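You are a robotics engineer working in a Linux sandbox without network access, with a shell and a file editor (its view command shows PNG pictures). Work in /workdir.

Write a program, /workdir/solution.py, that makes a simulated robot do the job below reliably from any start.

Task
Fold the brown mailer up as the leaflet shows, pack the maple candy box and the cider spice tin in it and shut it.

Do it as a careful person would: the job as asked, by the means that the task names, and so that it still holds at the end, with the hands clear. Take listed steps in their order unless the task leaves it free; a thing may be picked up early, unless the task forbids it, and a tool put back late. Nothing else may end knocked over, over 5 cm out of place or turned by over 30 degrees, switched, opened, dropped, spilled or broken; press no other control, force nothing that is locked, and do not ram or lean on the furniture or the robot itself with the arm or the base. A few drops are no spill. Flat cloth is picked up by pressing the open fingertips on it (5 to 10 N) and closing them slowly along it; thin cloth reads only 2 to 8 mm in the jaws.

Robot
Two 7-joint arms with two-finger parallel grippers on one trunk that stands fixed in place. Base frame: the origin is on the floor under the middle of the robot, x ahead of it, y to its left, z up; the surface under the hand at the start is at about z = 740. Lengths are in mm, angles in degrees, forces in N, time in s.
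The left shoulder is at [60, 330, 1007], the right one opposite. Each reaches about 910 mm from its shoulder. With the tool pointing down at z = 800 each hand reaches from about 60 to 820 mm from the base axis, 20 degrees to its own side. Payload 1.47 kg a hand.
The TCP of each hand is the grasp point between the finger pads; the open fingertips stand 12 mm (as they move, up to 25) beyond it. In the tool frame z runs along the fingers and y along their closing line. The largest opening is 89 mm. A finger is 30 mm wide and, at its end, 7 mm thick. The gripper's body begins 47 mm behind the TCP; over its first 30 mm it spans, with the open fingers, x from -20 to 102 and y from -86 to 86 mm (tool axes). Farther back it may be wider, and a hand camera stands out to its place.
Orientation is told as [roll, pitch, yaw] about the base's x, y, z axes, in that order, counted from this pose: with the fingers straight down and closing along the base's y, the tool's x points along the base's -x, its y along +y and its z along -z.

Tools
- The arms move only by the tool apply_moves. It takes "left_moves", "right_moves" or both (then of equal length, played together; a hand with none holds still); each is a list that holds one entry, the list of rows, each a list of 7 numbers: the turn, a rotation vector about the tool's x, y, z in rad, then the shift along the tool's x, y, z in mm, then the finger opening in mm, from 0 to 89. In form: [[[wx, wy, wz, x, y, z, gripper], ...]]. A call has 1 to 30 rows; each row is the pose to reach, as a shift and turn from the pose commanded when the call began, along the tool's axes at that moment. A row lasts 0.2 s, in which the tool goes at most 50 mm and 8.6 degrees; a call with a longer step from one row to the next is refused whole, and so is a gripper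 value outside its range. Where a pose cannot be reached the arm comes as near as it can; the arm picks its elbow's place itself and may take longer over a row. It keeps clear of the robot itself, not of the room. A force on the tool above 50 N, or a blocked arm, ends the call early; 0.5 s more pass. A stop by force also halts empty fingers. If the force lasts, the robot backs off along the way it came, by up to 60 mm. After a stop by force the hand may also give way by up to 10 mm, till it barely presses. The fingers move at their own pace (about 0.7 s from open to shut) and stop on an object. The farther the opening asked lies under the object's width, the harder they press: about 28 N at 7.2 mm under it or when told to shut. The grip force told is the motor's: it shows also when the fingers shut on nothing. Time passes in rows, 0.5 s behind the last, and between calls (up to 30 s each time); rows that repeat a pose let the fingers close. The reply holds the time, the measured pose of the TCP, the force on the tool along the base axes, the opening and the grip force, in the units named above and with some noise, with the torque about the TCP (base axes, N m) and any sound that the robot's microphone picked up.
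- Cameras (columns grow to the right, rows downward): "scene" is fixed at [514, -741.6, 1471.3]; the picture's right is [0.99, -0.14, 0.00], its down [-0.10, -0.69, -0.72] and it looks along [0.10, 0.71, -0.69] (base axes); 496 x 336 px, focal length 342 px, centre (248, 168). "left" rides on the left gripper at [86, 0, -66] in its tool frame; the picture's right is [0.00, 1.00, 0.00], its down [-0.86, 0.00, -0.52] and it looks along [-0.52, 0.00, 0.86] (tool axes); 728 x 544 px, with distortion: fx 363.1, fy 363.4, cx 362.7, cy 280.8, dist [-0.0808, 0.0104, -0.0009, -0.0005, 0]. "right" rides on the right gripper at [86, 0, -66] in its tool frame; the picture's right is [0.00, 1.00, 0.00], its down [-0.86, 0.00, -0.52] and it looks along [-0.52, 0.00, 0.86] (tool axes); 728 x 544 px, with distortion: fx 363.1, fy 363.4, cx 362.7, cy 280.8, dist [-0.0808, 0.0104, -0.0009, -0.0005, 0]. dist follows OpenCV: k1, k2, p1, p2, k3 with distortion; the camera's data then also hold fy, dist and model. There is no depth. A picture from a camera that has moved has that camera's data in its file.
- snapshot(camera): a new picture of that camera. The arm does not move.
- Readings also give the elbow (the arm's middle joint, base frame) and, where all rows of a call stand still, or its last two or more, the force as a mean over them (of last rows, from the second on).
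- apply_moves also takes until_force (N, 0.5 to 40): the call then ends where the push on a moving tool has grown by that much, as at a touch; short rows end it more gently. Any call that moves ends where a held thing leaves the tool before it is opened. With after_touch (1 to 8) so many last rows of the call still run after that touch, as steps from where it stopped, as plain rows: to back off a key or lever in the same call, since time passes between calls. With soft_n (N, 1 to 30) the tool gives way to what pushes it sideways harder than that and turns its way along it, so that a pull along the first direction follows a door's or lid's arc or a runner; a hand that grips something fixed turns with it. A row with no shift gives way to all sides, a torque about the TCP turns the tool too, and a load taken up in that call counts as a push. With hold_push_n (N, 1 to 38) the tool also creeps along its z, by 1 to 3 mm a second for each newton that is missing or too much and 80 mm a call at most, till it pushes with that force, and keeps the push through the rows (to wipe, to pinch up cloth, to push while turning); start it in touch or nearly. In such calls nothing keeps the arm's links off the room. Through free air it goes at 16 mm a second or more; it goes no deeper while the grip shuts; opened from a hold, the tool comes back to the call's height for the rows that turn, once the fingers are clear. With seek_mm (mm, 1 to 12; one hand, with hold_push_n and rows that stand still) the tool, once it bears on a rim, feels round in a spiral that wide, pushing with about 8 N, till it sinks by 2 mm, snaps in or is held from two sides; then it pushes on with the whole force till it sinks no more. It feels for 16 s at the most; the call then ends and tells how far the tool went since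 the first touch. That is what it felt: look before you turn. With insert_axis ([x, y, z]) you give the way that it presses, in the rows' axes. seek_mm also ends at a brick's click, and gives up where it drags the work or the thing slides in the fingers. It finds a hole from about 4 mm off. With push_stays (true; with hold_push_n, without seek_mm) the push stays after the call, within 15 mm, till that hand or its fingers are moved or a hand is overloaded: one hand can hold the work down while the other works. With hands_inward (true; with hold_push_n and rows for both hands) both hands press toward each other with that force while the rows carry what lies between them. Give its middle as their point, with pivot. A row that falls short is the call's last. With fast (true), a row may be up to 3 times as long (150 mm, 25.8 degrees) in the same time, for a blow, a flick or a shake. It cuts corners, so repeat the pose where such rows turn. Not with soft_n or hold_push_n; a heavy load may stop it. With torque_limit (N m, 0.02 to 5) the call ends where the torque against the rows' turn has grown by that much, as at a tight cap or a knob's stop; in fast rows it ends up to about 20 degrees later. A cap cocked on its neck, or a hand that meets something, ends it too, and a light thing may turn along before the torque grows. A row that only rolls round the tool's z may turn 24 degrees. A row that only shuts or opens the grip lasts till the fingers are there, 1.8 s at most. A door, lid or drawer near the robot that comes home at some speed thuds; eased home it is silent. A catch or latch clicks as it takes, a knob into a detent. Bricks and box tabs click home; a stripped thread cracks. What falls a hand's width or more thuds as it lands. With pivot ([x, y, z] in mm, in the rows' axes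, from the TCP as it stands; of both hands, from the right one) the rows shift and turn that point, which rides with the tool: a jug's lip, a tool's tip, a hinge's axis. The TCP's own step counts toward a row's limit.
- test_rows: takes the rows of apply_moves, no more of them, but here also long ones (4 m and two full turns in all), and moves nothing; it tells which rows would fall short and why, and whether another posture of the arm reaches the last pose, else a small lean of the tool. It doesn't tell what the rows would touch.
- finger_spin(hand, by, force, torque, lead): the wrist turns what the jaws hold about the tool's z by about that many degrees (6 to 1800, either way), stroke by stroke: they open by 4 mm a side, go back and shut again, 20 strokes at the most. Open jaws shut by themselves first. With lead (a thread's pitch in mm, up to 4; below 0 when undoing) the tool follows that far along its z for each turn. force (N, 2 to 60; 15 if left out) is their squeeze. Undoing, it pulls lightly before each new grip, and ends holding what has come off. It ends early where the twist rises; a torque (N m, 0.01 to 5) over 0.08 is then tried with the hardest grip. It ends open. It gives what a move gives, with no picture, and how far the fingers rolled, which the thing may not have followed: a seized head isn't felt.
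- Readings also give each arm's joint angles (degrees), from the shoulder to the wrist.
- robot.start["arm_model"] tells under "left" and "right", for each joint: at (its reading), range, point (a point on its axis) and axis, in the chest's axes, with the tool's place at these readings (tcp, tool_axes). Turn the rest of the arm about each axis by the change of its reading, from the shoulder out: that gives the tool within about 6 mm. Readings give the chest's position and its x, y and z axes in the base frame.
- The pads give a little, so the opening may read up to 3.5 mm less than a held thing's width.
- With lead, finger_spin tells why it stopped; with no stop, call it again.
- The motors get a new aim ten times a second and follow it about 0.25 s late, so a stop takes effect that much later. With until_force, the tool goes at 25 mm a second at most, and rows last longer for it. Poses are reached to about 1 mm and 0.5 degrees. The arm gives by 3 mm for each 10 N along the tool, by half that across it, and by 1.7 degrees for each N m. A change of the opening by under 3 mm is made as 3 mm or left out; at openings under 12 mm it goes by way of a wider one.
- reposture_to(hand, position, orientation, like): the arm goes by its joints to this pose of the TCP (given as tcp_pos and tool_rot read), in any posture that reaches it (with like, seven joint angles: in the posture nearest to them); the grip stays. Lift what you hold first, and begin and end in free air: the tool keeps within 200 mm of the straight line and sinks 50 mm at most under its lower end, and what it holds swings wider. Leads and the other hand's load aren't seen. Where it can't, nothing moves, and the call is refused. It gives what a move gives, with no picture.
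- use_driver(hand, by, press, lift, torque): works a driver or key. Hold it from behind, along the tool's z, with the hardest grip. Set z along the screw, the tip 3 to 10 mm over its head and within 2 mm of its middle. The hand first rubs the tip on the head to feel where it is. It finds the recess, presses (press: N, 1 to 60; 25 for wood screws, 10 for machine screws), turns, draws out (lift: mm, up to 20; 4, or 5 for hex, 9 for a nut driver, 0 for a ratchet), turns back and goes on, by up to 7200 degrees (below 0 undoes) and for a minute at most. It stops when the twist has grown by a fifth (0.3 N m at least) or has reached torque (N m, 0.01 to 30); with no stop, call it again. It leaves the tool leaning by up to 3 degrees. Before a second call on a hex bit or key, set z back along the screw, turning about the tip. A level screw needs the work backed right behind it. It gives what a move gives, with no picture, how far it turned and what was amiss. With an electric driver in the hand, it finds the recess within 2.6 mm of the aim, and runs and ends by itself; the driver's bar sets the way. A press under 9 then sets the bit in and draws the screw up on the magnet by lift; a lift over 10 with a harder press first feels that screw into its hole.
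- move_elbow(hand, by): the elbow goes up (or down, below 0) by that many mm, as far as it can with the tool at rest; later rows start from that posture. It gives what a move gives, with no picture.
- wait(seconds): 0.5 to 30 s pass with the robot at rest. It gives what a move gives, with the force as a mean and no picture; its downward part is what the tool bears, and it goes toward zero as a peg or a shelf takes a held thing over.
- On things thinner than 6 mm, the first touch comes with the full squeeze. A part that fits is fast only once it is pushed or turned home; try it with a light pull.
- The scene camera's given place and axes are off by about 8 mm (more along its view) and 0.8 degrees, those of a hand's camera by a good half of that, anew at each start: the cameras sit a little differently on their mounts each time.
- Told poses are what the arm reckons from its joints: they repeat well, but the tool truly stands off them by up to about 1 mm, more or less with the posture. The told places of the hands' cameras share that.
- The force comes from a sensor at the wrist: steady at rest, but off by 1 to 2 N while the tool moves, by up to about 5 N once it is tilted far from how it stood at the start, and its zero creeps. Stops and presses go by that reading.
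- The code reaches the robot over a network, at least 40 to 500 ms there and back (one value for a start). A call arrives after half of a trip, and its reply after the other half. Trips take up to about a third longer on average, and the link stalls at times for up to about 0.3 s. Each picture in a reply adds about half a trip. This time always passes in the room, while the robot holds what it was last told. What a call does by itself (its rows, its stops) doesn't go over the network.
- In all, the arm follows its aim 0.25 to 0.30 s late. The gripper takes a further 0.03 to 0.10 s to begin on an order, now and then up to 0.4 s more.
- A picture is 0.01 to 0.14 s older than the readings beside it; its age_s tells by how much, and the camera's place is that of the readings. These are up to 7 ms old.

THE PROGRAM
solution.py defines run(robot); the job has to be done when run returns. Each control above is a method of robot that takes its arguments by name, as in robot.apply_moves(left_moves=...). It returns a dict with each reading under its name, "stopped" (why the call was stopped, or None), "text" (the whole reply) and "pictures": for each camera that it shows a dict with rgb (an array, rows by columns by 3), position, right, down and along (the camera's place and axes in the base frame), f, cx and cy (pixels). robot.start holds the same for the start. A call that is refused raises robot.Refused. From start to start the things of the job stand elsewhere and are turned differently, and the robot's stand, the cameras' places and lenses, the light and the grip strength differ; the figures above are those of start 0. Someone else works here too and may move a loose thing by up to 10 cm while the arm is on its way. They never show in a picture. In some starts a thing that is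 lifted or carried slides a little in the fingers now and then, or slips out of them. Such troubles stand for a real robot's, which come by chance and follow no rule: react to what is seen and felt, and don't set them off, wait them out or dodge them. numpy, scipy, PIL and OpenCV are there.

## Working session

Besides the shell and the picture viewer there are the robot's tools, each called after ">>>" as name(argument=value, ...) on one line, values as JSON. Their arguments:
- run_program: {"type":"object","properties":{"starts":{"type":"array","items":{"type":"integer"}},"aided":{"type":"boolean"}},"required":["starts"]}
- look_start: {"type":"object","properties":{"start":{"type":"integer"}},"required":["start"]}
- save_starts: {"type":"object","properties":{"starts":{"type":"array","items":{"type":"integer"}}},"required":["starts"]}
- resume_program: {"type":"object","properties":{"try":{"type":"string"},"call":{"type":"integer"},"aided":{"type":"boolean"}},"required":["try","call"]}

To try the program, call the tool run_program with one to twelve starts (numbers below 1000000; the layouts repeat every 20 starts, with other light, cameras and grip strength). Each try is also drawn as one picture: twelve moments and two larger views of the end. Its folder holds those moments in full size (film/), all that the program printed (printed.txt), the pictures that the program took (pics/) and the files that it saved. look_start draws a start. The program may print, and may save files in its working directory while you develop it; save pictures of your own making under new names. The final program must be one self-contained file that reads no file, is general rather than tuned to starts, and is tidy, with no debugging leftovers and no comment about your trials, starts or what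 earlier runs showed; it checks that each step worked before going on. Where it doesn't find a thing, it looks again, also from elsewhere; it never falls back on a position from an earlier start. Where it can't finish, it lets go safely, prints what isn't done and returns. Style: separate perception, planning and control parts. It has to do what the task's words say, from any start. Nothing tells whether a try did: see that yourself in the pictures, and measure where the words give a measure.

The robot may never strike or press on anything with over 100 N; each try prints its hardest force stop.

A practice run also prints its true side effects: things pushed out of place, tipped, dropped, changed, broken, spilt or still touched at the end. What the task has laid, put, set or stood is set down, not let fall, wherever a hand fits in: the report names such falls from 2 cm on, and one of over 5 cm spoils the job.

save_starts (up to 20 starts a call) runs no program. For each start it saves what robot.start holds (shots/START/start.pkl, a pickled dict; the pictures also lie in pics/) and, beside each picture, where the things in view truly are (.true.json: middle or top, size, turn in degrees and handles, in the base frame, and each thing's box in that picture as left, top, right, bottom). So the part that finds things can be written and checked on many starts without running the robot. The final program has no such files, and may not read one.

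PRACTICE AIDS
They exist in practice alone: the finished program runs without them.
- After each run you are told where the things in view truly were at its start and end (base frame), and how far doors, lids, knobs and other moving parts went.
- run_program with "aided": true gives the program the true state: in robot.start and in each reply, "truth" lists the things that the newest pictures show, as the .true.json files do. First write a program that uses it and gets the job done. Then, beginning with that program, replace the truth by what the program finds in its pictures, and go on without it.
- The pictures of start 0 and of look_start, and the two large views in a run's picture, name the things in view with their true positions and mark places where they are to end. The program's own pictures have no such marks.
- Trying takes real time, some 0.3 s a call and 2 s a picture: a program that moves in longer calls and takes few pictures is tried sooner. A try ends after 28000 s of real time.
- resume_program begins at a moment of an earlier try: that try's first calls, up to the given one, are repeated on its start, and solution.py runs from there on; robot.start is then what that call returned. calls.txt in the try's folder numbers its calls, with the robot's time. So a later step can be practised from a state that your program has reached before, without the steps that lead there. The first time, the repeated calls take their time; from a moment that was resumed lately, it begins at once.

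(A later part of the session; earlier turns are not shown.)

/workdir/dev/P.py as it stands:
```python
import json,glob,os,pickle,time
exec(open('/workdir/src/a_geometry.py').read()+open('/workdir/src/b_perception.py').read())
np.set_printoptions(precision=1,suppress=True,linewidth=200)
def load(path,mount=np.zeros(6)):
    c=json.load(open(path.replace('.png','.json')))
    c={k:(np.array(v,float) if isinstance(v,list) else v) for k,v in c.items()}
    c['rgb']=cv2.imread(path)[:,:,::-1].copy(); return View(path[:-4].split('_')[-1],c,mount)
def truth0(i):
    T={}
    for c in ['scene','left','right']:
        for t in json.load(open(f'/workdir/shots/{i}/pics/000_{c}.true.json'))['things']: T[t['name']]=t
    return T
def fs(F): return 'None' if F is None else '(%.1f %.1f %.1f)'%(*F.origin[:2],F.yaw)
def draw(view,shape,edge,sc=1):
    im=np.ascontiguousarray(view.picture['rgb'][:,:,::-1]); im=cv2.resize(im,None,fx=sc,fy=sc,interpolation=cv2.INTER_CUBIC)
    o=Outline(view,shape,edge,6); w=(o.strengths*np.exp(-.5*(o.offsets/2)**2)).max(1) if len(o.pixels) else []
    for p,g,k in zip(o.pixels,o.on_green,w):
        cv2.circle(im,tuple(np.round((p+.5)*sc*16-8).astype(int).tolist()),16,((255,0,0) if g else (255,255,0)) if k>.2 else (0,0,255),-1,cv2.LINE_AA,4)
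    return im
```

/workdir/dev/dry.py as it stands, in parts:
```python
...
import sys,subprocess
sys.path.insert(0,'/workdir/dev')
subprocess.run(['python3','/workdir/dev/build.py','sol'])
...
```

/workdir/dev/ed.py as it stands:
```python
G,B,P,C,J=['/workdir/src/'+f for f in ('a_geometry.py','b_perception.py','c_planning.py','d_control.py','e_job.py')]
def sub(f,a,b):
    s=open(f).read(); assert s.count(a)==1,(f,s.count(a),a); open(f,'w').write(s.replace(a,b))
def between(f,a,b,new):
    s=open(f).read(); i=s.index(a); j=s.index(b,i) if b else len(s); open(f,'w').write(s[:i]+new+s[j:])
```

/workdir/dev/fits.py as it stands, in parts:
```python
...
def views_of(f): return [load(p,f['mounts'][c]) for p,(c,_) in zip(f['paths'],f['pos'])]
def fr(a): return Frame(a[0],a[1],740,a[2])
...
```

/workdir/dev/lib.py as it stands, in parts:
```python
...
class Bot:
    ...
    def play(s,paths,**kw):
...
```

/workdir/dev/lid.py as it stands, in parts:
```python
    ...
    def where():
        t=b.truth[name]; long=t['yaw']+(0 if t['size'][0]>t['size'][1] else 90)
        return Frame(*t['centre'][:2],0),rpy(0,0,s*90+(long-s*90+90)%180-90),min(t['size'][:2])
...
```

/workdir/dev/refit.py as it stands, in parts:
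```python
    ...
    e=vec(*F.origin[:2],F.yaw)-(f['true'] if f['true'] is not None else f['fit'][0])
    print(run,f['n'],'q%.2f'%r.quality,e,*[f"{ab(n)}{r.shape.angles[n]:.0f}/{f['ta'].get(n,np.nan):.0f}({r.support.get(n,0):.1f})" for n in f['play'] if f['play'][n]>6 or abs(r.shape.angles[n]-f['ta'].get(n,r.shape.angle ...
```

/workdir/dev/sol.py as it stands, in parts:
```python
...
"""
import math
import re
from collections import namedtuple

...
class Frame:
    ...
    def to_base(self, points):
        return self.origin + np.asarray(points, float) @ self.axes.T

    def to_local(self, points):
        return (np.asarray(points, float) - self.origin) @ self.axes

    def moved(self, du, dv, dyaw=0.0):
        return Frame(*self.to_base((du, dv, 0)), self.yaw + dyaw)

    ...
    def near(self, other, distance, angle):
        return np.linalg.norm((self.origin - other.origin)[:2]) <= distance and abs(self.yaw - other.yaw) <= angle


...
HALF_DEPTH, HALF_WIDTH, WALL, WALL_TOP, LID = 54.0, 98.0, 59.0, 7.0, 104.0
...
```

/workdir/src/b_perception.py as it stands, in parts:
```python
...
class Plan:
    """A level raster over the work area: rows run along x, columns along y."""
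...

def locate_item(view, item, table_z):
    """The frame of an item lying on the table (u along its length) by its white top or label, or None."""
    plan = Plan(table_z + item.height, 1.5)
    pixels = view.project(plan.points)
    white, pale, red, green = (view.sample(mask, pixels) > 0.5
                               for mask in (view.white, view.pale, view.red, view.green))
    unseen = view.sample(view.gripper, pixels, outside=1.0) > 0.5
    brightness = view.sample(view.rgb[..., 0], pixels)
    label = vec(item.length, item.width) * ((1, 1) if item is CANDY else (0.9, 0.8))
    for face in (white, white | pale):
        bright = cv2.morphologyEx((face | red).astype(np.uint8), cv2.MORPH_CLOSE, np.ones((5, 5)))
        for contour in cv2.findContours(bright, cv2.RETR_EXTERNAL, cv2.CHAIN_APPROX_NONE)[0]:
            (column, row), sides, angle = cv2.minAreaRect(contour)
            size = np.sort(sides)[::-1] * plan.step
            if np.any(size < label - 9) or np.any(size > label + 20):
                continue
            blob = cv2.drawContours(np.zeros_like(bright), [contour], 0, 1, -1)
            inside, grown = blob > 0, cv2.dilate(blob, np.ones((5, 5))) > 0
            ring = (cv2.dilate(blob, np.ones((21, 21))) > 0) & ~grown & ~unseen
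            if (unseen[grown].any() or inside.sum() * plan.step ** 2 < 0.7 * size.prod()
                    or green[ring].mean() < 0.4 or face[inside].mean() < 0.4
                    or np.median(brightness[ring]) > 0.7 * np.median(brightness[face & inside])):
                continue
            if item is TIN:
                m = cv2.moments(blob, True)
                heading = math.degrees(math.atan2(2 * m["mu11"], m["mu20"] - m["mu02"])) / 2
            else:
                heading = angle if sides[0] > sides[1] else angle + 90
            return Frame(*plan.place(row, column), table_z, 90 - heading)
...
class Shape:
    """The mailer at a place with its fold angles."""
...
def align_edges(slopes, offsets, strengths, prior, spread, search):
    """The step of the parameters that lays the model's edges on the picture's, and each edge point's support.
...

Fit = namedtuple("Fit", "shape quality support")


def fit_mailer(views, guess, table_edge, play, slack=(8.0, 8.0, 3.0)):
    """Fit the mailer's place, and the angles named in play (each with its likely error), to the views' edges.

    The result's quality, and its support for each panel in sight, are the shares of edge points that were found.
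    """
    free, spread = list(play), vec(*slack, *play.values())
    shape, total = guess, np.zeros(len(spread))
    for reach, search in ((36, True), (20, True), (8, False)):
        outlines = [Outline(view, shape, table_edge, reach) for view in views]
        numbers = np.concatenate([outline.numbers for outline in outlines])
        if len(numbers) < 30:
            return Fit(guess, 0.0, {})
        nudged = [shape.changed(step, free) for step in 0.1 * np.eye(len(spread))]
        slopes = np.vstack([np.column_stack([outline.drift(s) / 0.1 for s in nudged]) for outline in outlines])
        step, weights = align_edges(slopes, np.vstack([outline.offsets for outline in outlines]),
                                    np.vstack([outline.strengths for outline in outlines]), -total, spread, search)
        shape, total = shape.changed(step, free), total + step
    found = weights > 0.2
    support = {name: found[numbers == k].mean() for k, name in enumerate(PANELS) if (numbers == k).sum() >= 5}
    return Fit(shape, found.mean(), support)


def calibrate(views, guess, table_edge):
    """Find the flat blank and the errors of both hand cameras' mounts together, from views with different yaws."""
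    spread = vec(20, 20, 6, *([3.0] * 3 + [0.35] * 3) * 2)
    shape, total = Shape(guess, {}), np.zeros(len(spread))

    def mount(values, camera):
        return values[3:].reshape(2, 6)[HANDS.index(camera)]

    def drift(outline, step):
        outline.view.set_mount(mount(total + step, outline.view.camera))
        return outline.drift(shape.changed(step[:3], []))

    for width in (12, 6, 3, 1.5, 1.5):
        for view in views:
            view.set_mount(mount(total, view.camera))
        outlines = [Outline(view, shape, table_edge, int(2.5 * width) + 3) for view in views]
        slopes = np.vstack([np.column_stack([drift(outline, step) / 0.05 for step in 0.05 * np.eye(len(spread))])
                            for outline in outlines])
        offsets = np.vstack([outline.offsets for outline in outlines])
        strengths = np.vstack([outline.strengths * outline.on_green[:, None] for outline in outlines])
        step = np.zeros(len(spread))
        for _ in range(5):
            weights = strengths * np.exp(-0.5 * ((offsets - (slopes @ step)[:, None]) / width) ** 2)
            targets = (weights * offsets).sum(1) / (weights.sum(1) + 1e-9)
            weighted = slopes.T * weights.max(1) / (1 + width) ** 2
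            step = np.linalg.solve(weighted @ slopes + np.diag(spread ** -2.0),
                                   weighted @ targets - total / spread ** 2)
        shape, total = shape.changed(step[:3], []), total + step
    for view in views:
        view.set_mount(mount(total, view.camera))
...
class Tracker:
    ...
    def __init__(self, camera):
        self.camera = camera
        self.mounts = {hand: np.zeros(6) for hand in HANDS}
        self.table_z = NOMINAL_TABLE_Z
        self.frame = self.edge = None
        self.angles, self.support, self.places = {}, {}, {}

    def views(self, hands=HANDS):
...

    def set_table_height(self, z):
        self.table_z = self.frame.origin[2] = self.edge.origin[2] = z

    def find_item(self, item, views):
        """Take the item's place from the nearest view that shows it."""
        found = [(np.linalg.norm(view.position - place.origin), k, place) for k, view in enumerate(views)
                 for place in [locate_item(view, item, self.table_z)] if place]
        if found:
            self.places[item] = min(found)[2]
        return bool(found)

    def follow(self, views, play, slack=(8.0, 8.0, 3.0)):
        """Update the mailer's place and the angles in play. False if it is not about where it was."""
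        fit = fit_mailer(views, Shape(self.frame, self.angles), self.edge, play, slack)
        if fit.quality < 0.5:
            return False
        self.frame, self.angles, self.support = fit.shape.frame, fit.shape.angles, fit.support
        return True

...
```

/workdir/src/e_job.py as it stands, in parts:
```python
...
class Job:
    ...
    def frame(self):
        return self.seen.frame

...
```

```bash
cd /workdir; cat > /tmp/e.py <<'E'
import sys; sys.path.insert(0,'/workdir/dev')
from ed import *
# ---- perception
sub(G,"import math\nimport re\n","import itertools\nimport math\nimport re\n")
sub(B,'''def locate_item(view, item, table_z):
    """The frame of an item lying on the table (u along its length) by its white top or label, or None."""
    plan = Plan(table_z + item.height, 1.5)
''','''def locate_item(view, item, table_z, level=0.0):
    """The frame of an item (u along its length) by its white top or label, or None.

    It lies on the table, or in the mailer at a level above it.
    """
    plan = Plan(table_z + level + item.height, 1.5)
''')
sub(B,"or green[ring].mean() < 0.4 or","or not level and green[ring].mean() < 0.4 or")
between(B,"    def set_table_height","    def find_item","")
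sub(B,"        self.angles, self.support, self.places = {}, {}, {}\n","        self.angles, self.places = {}, {}\n        self.outcomes = [{}]\n")
between(B,"    def follow(self","",'''    def shows_packed(self, item, level, view):
        place = locate_item(view, item, self.table_z, level)
        return bool(place) and np.all(np.abs(self.frame.to_local(place.origin)[:2]) < (HALF_DEPTH, HALF_WIDTH))

    def anticipate(self, angles):
        """Panels are about to be folded to these angles. Each may get there, stop part way or stay as it is."""
        ranges = [np.linspace(goal, last, 2 + int(abs(goal - last) // 45))
                  for name, goal in angles.items() for last in [self.angles.get(name, 0.0)]]
        self.outcomes = [dict(zip(angles, outcome)) for outcome in itertools.product(*ranges)]

    def follow(self, views, play, slack=(8.0, 8.0, 3.0)):
        """Update the mailer's place and the angles in play. False if it is not about where it was."""
        fits = [fit_mailer(views, Shape(self.frame, {**self.angles, **outcome}), self.edge,
                           {**play, **dict.fromkeys(outcome, 12.0)}, slack) for outcome in self.outcomes]
        fit = max(fits, key=lambda fit: fit.quality + 0.02 * (fit is fits[0]))
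        if fit.quality < LEAST_QUALITY:
            return False
        self.frame, self.angles, self.outcomes = fit.shape.frame, fit.shape.angles, [{}]
        return True

    def search(self, views, play):
        """Find the mailer after it has been moved."""
        last, grid = self.frame, range(-100, 101, 40)
        fits = [fit_mailer(views, Shape(last.moved(du, dv, dyaw), {**self.angles, **self.outcomes[0]}), self.edge, {},
                           (15.0, 15.0, 7.0)) for du in grid for dv in grid for dyaw in (-12, 12)]
        self.frame = max(fits, key=lambda fit: fit.quality).shape.frame
        if self.follow(views, play):
            return True
        self.frame = last
        return False

    def inset(self, v=0.0):
        """How far the floor's middle line, there along its length, lies behind the table's edge."""
        return self.edge.to_local(self.frame.to_base((0, v, 0)))[0]
''')
sub(B,'Fit = namedtuple("Fit", "shape quality support")\n','Fit = namedtuple("Fit", "shape quality")\nLEAST_QUALITY = 0.58\n')
sub(B,"    The result's quality, and its support for each panel in sight, are the shares of edge points that were found.\n","    The result's quality is the share of the edge points that were found.\n")
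sub(B,"""        numbers = np.concatenate([outline.numbers for outline in outlines])
        if len(numbers) < 30:
            return Fit(guess, 0.0, {})
""","""        if sum(len(outline.numbers) for outline in outlines) < 30:
            return Fit(guess, 0.0)
""")
between(B,"    found = weights > 0.2","\n\ndef calibrate","    return Fit(shape, (weights > 0.2).mean())\n")
E
python3 /tmp/e.py; cat dev/fits.py | head -20; cat > dev/hyp.py <<'E'
"""hyp.py RUN: margins between folded / not folded hypotheses, and false fits from displaced guesses"""
from fits import *
import sys
ab=lambda n:{'front':'FW','back':'BW','lid':'LID','flap':'TF'}.get(n) or ''.join(w[0] for w in n.split()).upper()
rng=np.random.default_rng(1)
for run in sys.argv[1].split(','):
  for f in fits(run):
    V=views_of(f); F=fr(f['fit'][0]); A=f['fit'][1]; E=fr(f['edge']); o=''
    q0=fit_mailer(V,Shape(F,A),E,f['play']).quality
    for n in f['play']:
        if f['play'][n]>6 and A[n]>30:
            o+=f' {ab(n)}'
            for k in (.5,0):
                r=fit_mailer(V,Shape(F,{**A,n:A[n]*k}),E,f['play']); o+=f' {r.shape.angles[n]:.0f}:{r.quality-q0:+.2f}'
    bad=[]
    for k in range(6):
        a=rng.uniform(0,6.3); d=rng.uniform(25,100); r=fit_mailer(V,Shape(F.moved(d*np.cos(a),d*np.sin(a),rng.uniform(-10,10)),A),E,f['play'])
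        if not r.shape.frame.near(F,5,2): bad.append(r.quality)
    print(run,f['n'],'q%.2f'%q0,'false %.2f'%max(bad+[0]),o)
E
cd dev; python3 hyp.py 036_start0,036_start3
```

```text
"""offline access to the logged fits of a run"""
from P import *
def fits(run):
    d=glob.glob(f'/workdir/runs/{run}*')[0]; F=pickle.load(open(d+'/fits.pkl','rb')); idx=[]
    for j in sorted(glob.glob(d+'/pics/*.json')):
        if 'true' in j: continue
        idx.append((j,np.array(json.load(open(j))['position'])))
    k=0
    for f in F:
        f['paths']=[]
        for cam,pos in f['pos']:
            c=[i for i,(j,p) in enumerate(idx) if cam in os.path.basename(j) and np.abs(p-pos).max()<.06]
            c2=[i for i in c if i>=k]; i=(c2 or c[::-1])[0]; k=i+1; f['paths'].append(idx[i][0].replace('.json','.png'))
    return F
def views_of(f): return [load(p,f['mounts'][c]) for p,(c,_) in zip(f['paths'],f['pos'])]
def fr(a): return Frame(a[0],a[1],740,a[2])
if __name__=='__main__':
    import sys
    F=fits(sys.argv[1]); ims=[]
    for n in sys.argv[2].split(','):
036_start0 15 q0.86 false 0.26 
036_start0 21 q0.71 false 0.42 
036_start0 35 q0.88 false 0.42  BW 29:-0.35 13:-0.54
036_start0 43 q0.41 false 0.25 
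036_start0 51 q0.59 false 0.45  FW 40:+0.01 2:+0.06
036_start0 62 q0.74 false 0.34  LFE 47:-0.07 -3:-0.06 LBE 44:-0.06 -1:-0.06
036_start0 70 q0.75 false 0.46 
036_start0 75 q0.64 false 0.33  BW 27:-0.07 12:-0.11
036_start0 86 q0.61 false 0.47  RBE 47:-0.07 1:-0.06 RFE 52:-0.04 -5:-0.01
036_start0 93 q0.63 false 0.53  BW 27:-0.10 7:-0.14 FW 37:-0.11 -6:-0.12
036_start0 100 q0.75 false 0.42  RO 45:+0.01 -15:-0.06
036_start0 106 q0.71 false 0.44  BW 42:-0.14 2:-0.18 FW 41:-0.12 -8:-0.02
036_start0 125 q0.92 false 0.50 
036_start0 131 q0.66 false 0.39 
036_start0 148 q0.88 false 0.48 
036_start0 158 q0.87 false 0.24 
036_start0 164 q0.73 false 0.54 
036_start0 173 q0.83 false 0.47  LW 44:-0.04 0:-0.06
036_start0 181 q0.76 false 0.58 
036_start0 190 q0.66 false 0.43  RW 49:+0.01 0:+0.03
036_start0 199 q0.70 false 0.51  TF 33:-0.02 -7:-0.02
036_start0 205 q0.87 false 0.45 
036_start0 226 q0.88 false 0.45 
036_start0 247 q0.88 false 0.41 
036_start0 252 q0.67 false 0.52 
036_start0 269 q0.91 false 0.49  LID 47:-0.17 6:-0.25
036_start3 30 q0.88 false 0.16 
036_start3 36 q0.67 false 0.33 
036_start3 50 q0.91 false 0.38  BW 25:-0.53 11:-0.57
036_start3 58 q0.41 false 0.25 
036_start3 66 q0.56 false 0.35  FW 42:+0.04 0:+0.00
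036_start3 77 q0.74 false 0.42  LBE 45:-0.07 -2:-0.04 LFE 46:-0.05 -3:-0.04
036_start3 85 q0.66 false 0.51 
036_start3 90 q0.63 false 0.32  BW 59:-0.06 10:-0.18
036_start3 101 q0.66 false 0.41  RFE 46:-0.02 -5:-0.01 RBE 44:-0.06 1:-0.06
036_start3 108 q0.65 false 0.46  FW 38:-0.12 -2:-0.13 BW 59:-0.04 5:-0.15
036_start3 115 q0.81 false 0.38  RO 45:-0.01 2:-0.12
036_start3 121 q0.78 false 0.41  FW 34:-0.16 -6:-0.14 BW 36:-0.15 -2:-0.18
036_start3 139 q0.88 false 0.41 
036_start3 145 q0.62 false 0.32 
036_start3 162 q0.84 false 0.58 
036_start3 172 q0.84 false 0.36 
036_start3 178 q0.68 false 0.49 
036_start3 187 q0.76 false 0.40  LW 45:-0.01 -1:-0.03
036_start3 195 q0.68 false 0.55 
036_start3 204 q0.64 false 0.46  RW 49:+0.00 -0:+0.02
036_start3 213 q0.77 false 0.41  TF 33:-0.04 -12:-0.01
036_start3 219 q0.89 false 0.53 
```

```bash
cd /workdir/dev; sed -i 's/({r.support.get(n,0):.1f})//' refit.py; grep " fit " ../runs/036_start0/log.txt | head -12 | cut -c1-90; python3 fits.py 036_start0 43,51
```

```text
  15 fit q0.86 [ 599.4 -108.8   -1.4] e[-0.6  0.2 -0.2]
  21 fit q0.98 [470.5 -13.1  -0.6] e[-0.2 -0.8 -0.6]
  35 fit q0.88 [467.5 -12.1  -1.4] e[ 0.7 -0.1 -0.4] BW74/73
  43 fit q0.79 [467.  -11.7  -1. ] e[ 1.8 -0.7 -0.1]
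  51 fit q0.77 [467.7 -10.7  -2.9] e[ 0.1 -0.3 -0.4] FW79/79
  62 fit q0.73 [467.5 -10.3  -2.9] e[ 0.3  0.3 -0.4] LFE94/93 LBE90/91
  70 fit q0.76 [466.  -12.1  -2.8] e[ 0.  -0.3 -0.4]
  75 fit q0.79 [467.  -11.5  -2.9] e[ 1.   0.5 -0.6] BW75/74
  86 fit q0.81 [471.4  -8.5   0.4] e[ 0.4 -0.3 -0.2] RBE91/90 RFE102/102
  93 fit q0.78 [472.   -8.2   0.2] e[ 1.   0.  -0.3] BW75/74 FW79/79
  100 fit q0.79 [471.9  -7.8   0.1] e[ 0.9  0.4 -0.4] RO45
  106 fit q0.76 [469.8  -7.2   0.1] e[ 0.8  0.1 -0.4] BW90/92 LBE94/90 LFE95/90 FW91/92
```

View /workdir/pics/a.png

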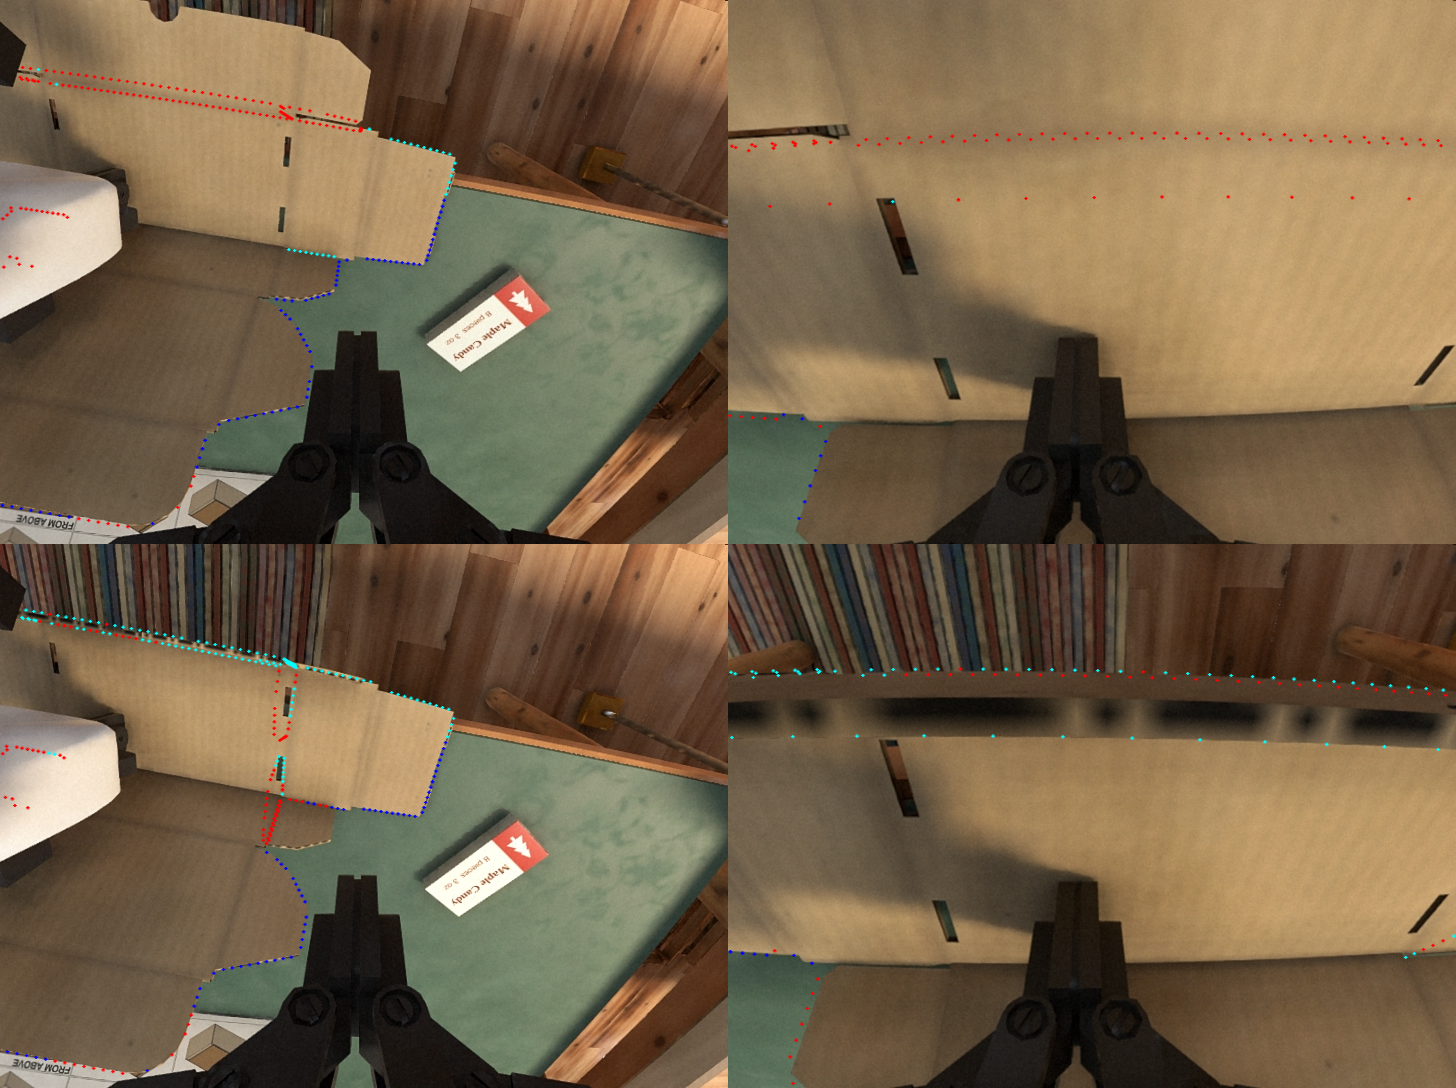

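```bash
cd /workdir/dev; sed -i "s/V=views_of(f); F=fr(f\['fit'\]\[0\]); A=f\['fit'\]\[1\]; E=fr(f\['edge'\]); o=''/V=views_of(f); E=fr(f['edge']); r=fit_mailer(V,Shape(fr(f['guess'][0]),f['guess'][1]),E,f['play']); F=r.shape.frame; A=r.shape.angles; o=''/" hyp.py; python3 hyp.py 036_start0,036_start3 | sed 's/036_start//' | awk '{ if (NF>5) print; else printf "[%s %s %s] ", $2,$3,$5 }'
```

```text
[15 q0.86 0.26] [21 q0.98 0.36] 0 35 q0.88 false 0.42  BW 29:-0.35 13:-0.54
[43 q0.79 0.35] 0 51 q0.71 false 0.52  FW 43:-0.00 0:-0.03
0 62 q0.74 false 0.34  LFE 47:-0.07 -3:-0.06 LBE 44:-0.06 -1:-0.06
[70 q0.74 0.46] 0 75 q0.79 false 0.33  BW 28:-0.13 12:-0.17
0 86 q0.80 false 0.45  RBE 43:-0.08 -1:-0.07 RFE 53:-0.07 -3:-0.02
0 93 q0.78 false 0.60  BW 28:-0.16 12:-0.17 FW 42:-0.08 -3:-0.09
0 100 q0.79 false 0.48  RO 45:-0.01 -15:-0.08
0 106 q0.76 false 0.43  BW 42:-0.14 1:-0.17 FW 48:-0.10 -0:-0.03
[125 q0.92 0.50] [131 q0.80 0.46] [148 q0.88 0.48] [158 q0.87 0.24] [164 q0.83 0.59] 0 173 q0.83 false 0.47  LW 44:-0.04 0:-0.06
[181 q0.76 0.58] 0 190 q0.78 false 0.45  RW 46:+0.01 0:-0.00
0 199 q0.70 false 0.51  TF 33:-0.02 -7:-0.02
[205 q0.87 0.45] [226 q0.88 0.45] [247 q0.88 0.41] [252 q0.83 0.46] 0 269 q0.91 false 0.49  LID 47:-0.17 6:-0.25
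[30 q0.88 0.16] [36 q0.97 0.28] 3 50 q0.91 false 0.38  BW 25:-0.53 11:-0.57
[58 q0.78 0.17] 3 66 q0.64 false 0.46  FW 36:+0.07 -1:+0.09
3 77 q0.74 false 0.42  LBE 45:-0.07 -2:-0.04 LFE 46:-0.05 -3:-0.04
[85 q0.81 0.42] 3 90 q0.78 false 0.48  BW 59:-0.09 10:-0.25
3 101 q0.82 false 0.43  RFE 49:-0.06 -4:-0.01 RBE 44:-0.08 -0:-0.05
3 108 q0.78 false 0.46  FW 43:-0.11 -7:-0.11 BW 59:-0.07 10:-0.20
3 115 q0.81 false 0.32  RO 45:-0.01 2:-0.11
3 121 q0.78 false 0.41  FW 34:-0.16 -6:-0.14 BW 36:-0.15 -2:-0.18
[139 q0.88 0.41] [145 q0.79 0.37] [162 q0.84 0.58] [172 q0.84 0.36] [178 q0.75 0.53] 3 187 q0.76 false 0.40  LW 45:-0.01 -1:-0.03
[195 q0.73 0.62] 3 204 q0.73 false 0.53  RW 43:-0.01 0:-0.03
3 213 q0.77 false 0.41  TF 33:-0.04 -12:-0.01
[219 q0.89 0.53] 
```

```bash
cd /workdir; cat > /tmp/e.py <<'E'
import sys; sys.path.insert(0,'/workdir/dev')
from ed import *
sub(B,"""    The result's quality is the share of the edge points that were found.
""","""    The result's quality is the share of the edge points that were found. Its evidence weighs each of them against
    the chance of finding an edge there anyway.
""")
sub(B,'Fit = namedtuple("Fit", "shape quality")','Fit = namedtuple("Fit", "shape quality evidence")')
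sub(B,"return Fit(guess, 0.0)","return Fit(guess, 0.0, -np.inf)")
sub(B,"""        step, weights = align_edges(slopes, np.vstack([outline.offsets for outline in outlines]),
                                    np.vstack([outline.strengths for outline in outlines]), -total, spread, search)
""","""        offsets = np.vstack([outline.offsets for outline in outlines])
        strengths = np.vstack([outline.strengths for outline in outlines])
        step, weights = align_edges(slopes, offsets, strengths, -total, spread, search)
""")
sub(B,"    return Fit(shape, (weights > 0.2).mean())\n","""    found, chance = weights > 0.2, np.clip((strengths > 0.25).sum(1) * 5 / (2 * reach), 0.1, 0.75)
    return Fit(shape, found.mean(), np.log(np.where(found, 0.75 / chance, 0.25 / (1 - chance))).sum())
""")
sub(B,"(20, True), (8, False))","(20, True), (14, False))")
E
python3 /tmp/e.py; cd dev; cat > hyp.py <<'E'
"""hyp.py RUN: margins between folded / not folded hypotheses, and false fits from displaced guesses"""
from fits import *
import sys
ab=lambda n:{'front':'FW','back':'BW','lid':'LID','flap':'TF'}.get(n) or ''.join(w[0] for w in n.split()).upper()
rng=np.random.default_rng(1)
for run in sys.argv[1].split(','):
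  for f in fits(run):
    V=views_of(f); E=fr(f['edge']); r0=fit_mailer(V,Shape(fr(f['guess'][0]),f['guess'][1]),E,f['play']); F=r0.shape.frame; A=r0.shape.angles; o=''
    for n in f['play']:
        if f['play'][n]>6 and A[n]>30:
            o+=f' {ab(n)}'
            for k in (.5,0):
                r=fit_mailer(V,Shape(F,{**A,n:A[n]*k}),E,f['play']); o+=f' {r.shape.angles[n]:.0f}:{r.evidence-r0.evidence:+.0f}'
    bad=[(0,-99)]
    for k in range(6):
        a=rng.uniform(0,6.3); d=rng.uniform(25,100); r=fit_mailer(V,Shape(F.moved(d*np.cos(a),d*np.sin(a),rng.uniform(-10,10)),A),E,f['play'])
        if not r.shape.frame.near(F,5,2): bad.append((r.quality,r.evidence))
    print(f['n'],'q%.2f/%.2f'%(r0.quality,max(b[0] for b in bad)),'e%.0f/%.0f'%(r0.evidence,max(b[1] for b in bad)),o,end='\n' if o else ' | ')
E
python3 hyp.py 036_start0,036_start3
```

```text
15 q0.86/0.26 e207/-99  | 21 q0.98/0.36 e487/-99  | 35 q0.88/0.42 e164/-39  BW 29:-199 13:-301
43 q0.79/0.36 e130/-71  | 51 q0.77/0.52 e120/-39  FW 43:-25 0:-31
62 q0.73/0.35 e125/-99  LFE 47:-35 -3:-19 LBE 44:-49 -1:-50
70 q0.76/0.46 e156/-99  | 75 q0.79/0.34 e155/-99  BW 28:-120 12:-144
86 q0.81/0.45 e176/-99  RBE 43:-74 -1:-70 RFE 53:-40 -3:-20
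93 q0.78/0.58 e132/-53  BW 28:-171 12:-170 FW 42:-57 -2:-53
100 q0.79/0.48 e112/-99  RO 45:-6 -15:-83
106 q0.76/0.43 e153/-99  BW 42:-158 1:-192 FW 47:-102 -0:-44
125 q0.92/0.50 e427/-99  | 131 q0.81/0.41 e174/-99  | 148 q0.88/0.47 e401/-99  | 158 q0.87/0.24 e560/-99  | 164 q0.83/0.59 e344/60  | 173 q0.83/0.47 e357/-99  LW 44:-47 0:-75
181 q0.76/0.58 e228/70  | 190 q0.78/0.45 e296/-60  RW 47:-21 0:-44
199 q0.70/0.51 e172/-88  TF 33:-36 -7:-29
205 q0.88/0.45 e690/-99  | 226 q0.88/0.45 e691/-99  | 247 q0.88/0.41 e694/-99  | 252 q0.84/0.45 e505/-99  | 269 q0.91/0.49 e680/-99  LID 47:-268 6:-512
30 q0.88/0.16 e208/-99  | 36 q0.97/0.28 e464/-99  | 50 q0.91/0.39 e177/-94  BW 25:-268 11:-314
58 q0.78/0.17 e118/-99  | 66 q0.68/0.46 e103/-88  FW 37:+2 -0:-2
77 q0.72/0.42 e128/-99  LBE 45:-47 -2:-31 LFE 46:-18 -3:-1
85 q0.77/0.45 e162/-99  | 90 q0.78/0.48 e145/-87  BW 59:-83 10:-195
101 q0.83/0.43 e203/-99  RFE 49:-37 -4:-12 RBE 44:-77 -1:-61
108 q0.78/0.52 e151/-99  FW 43:-64 -7:-85 BW 59:-76 10:-195
115 q0.80/0.32 e159/-99  RO 45:+1 -1:-108
121 q0.78/0.41 e183/-99  FW 40:-142 -8:-116 BW 36:-189 -2:-217
139 q0.88/0.41 e392/-99  | 145 q0.79/0.38 e192/-99  | 162 q0.84/0.59 e372/33  | 172 q0.84/0.36 e517/-99  | 178 q0.75/0.53 e282/14  | 187 q0.76/0.39 e327/-99  LW 45:-31 -1:-62
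195 q0.73/0.62 e188/-5  | 204 q0.74/0.53 e245/-89  RW 44:-47 0:-74
213 q0.77/0.40 e299/-99  TF 33:-74 -12:-30
219 q0.89/0.53 e726/-98  | 
```

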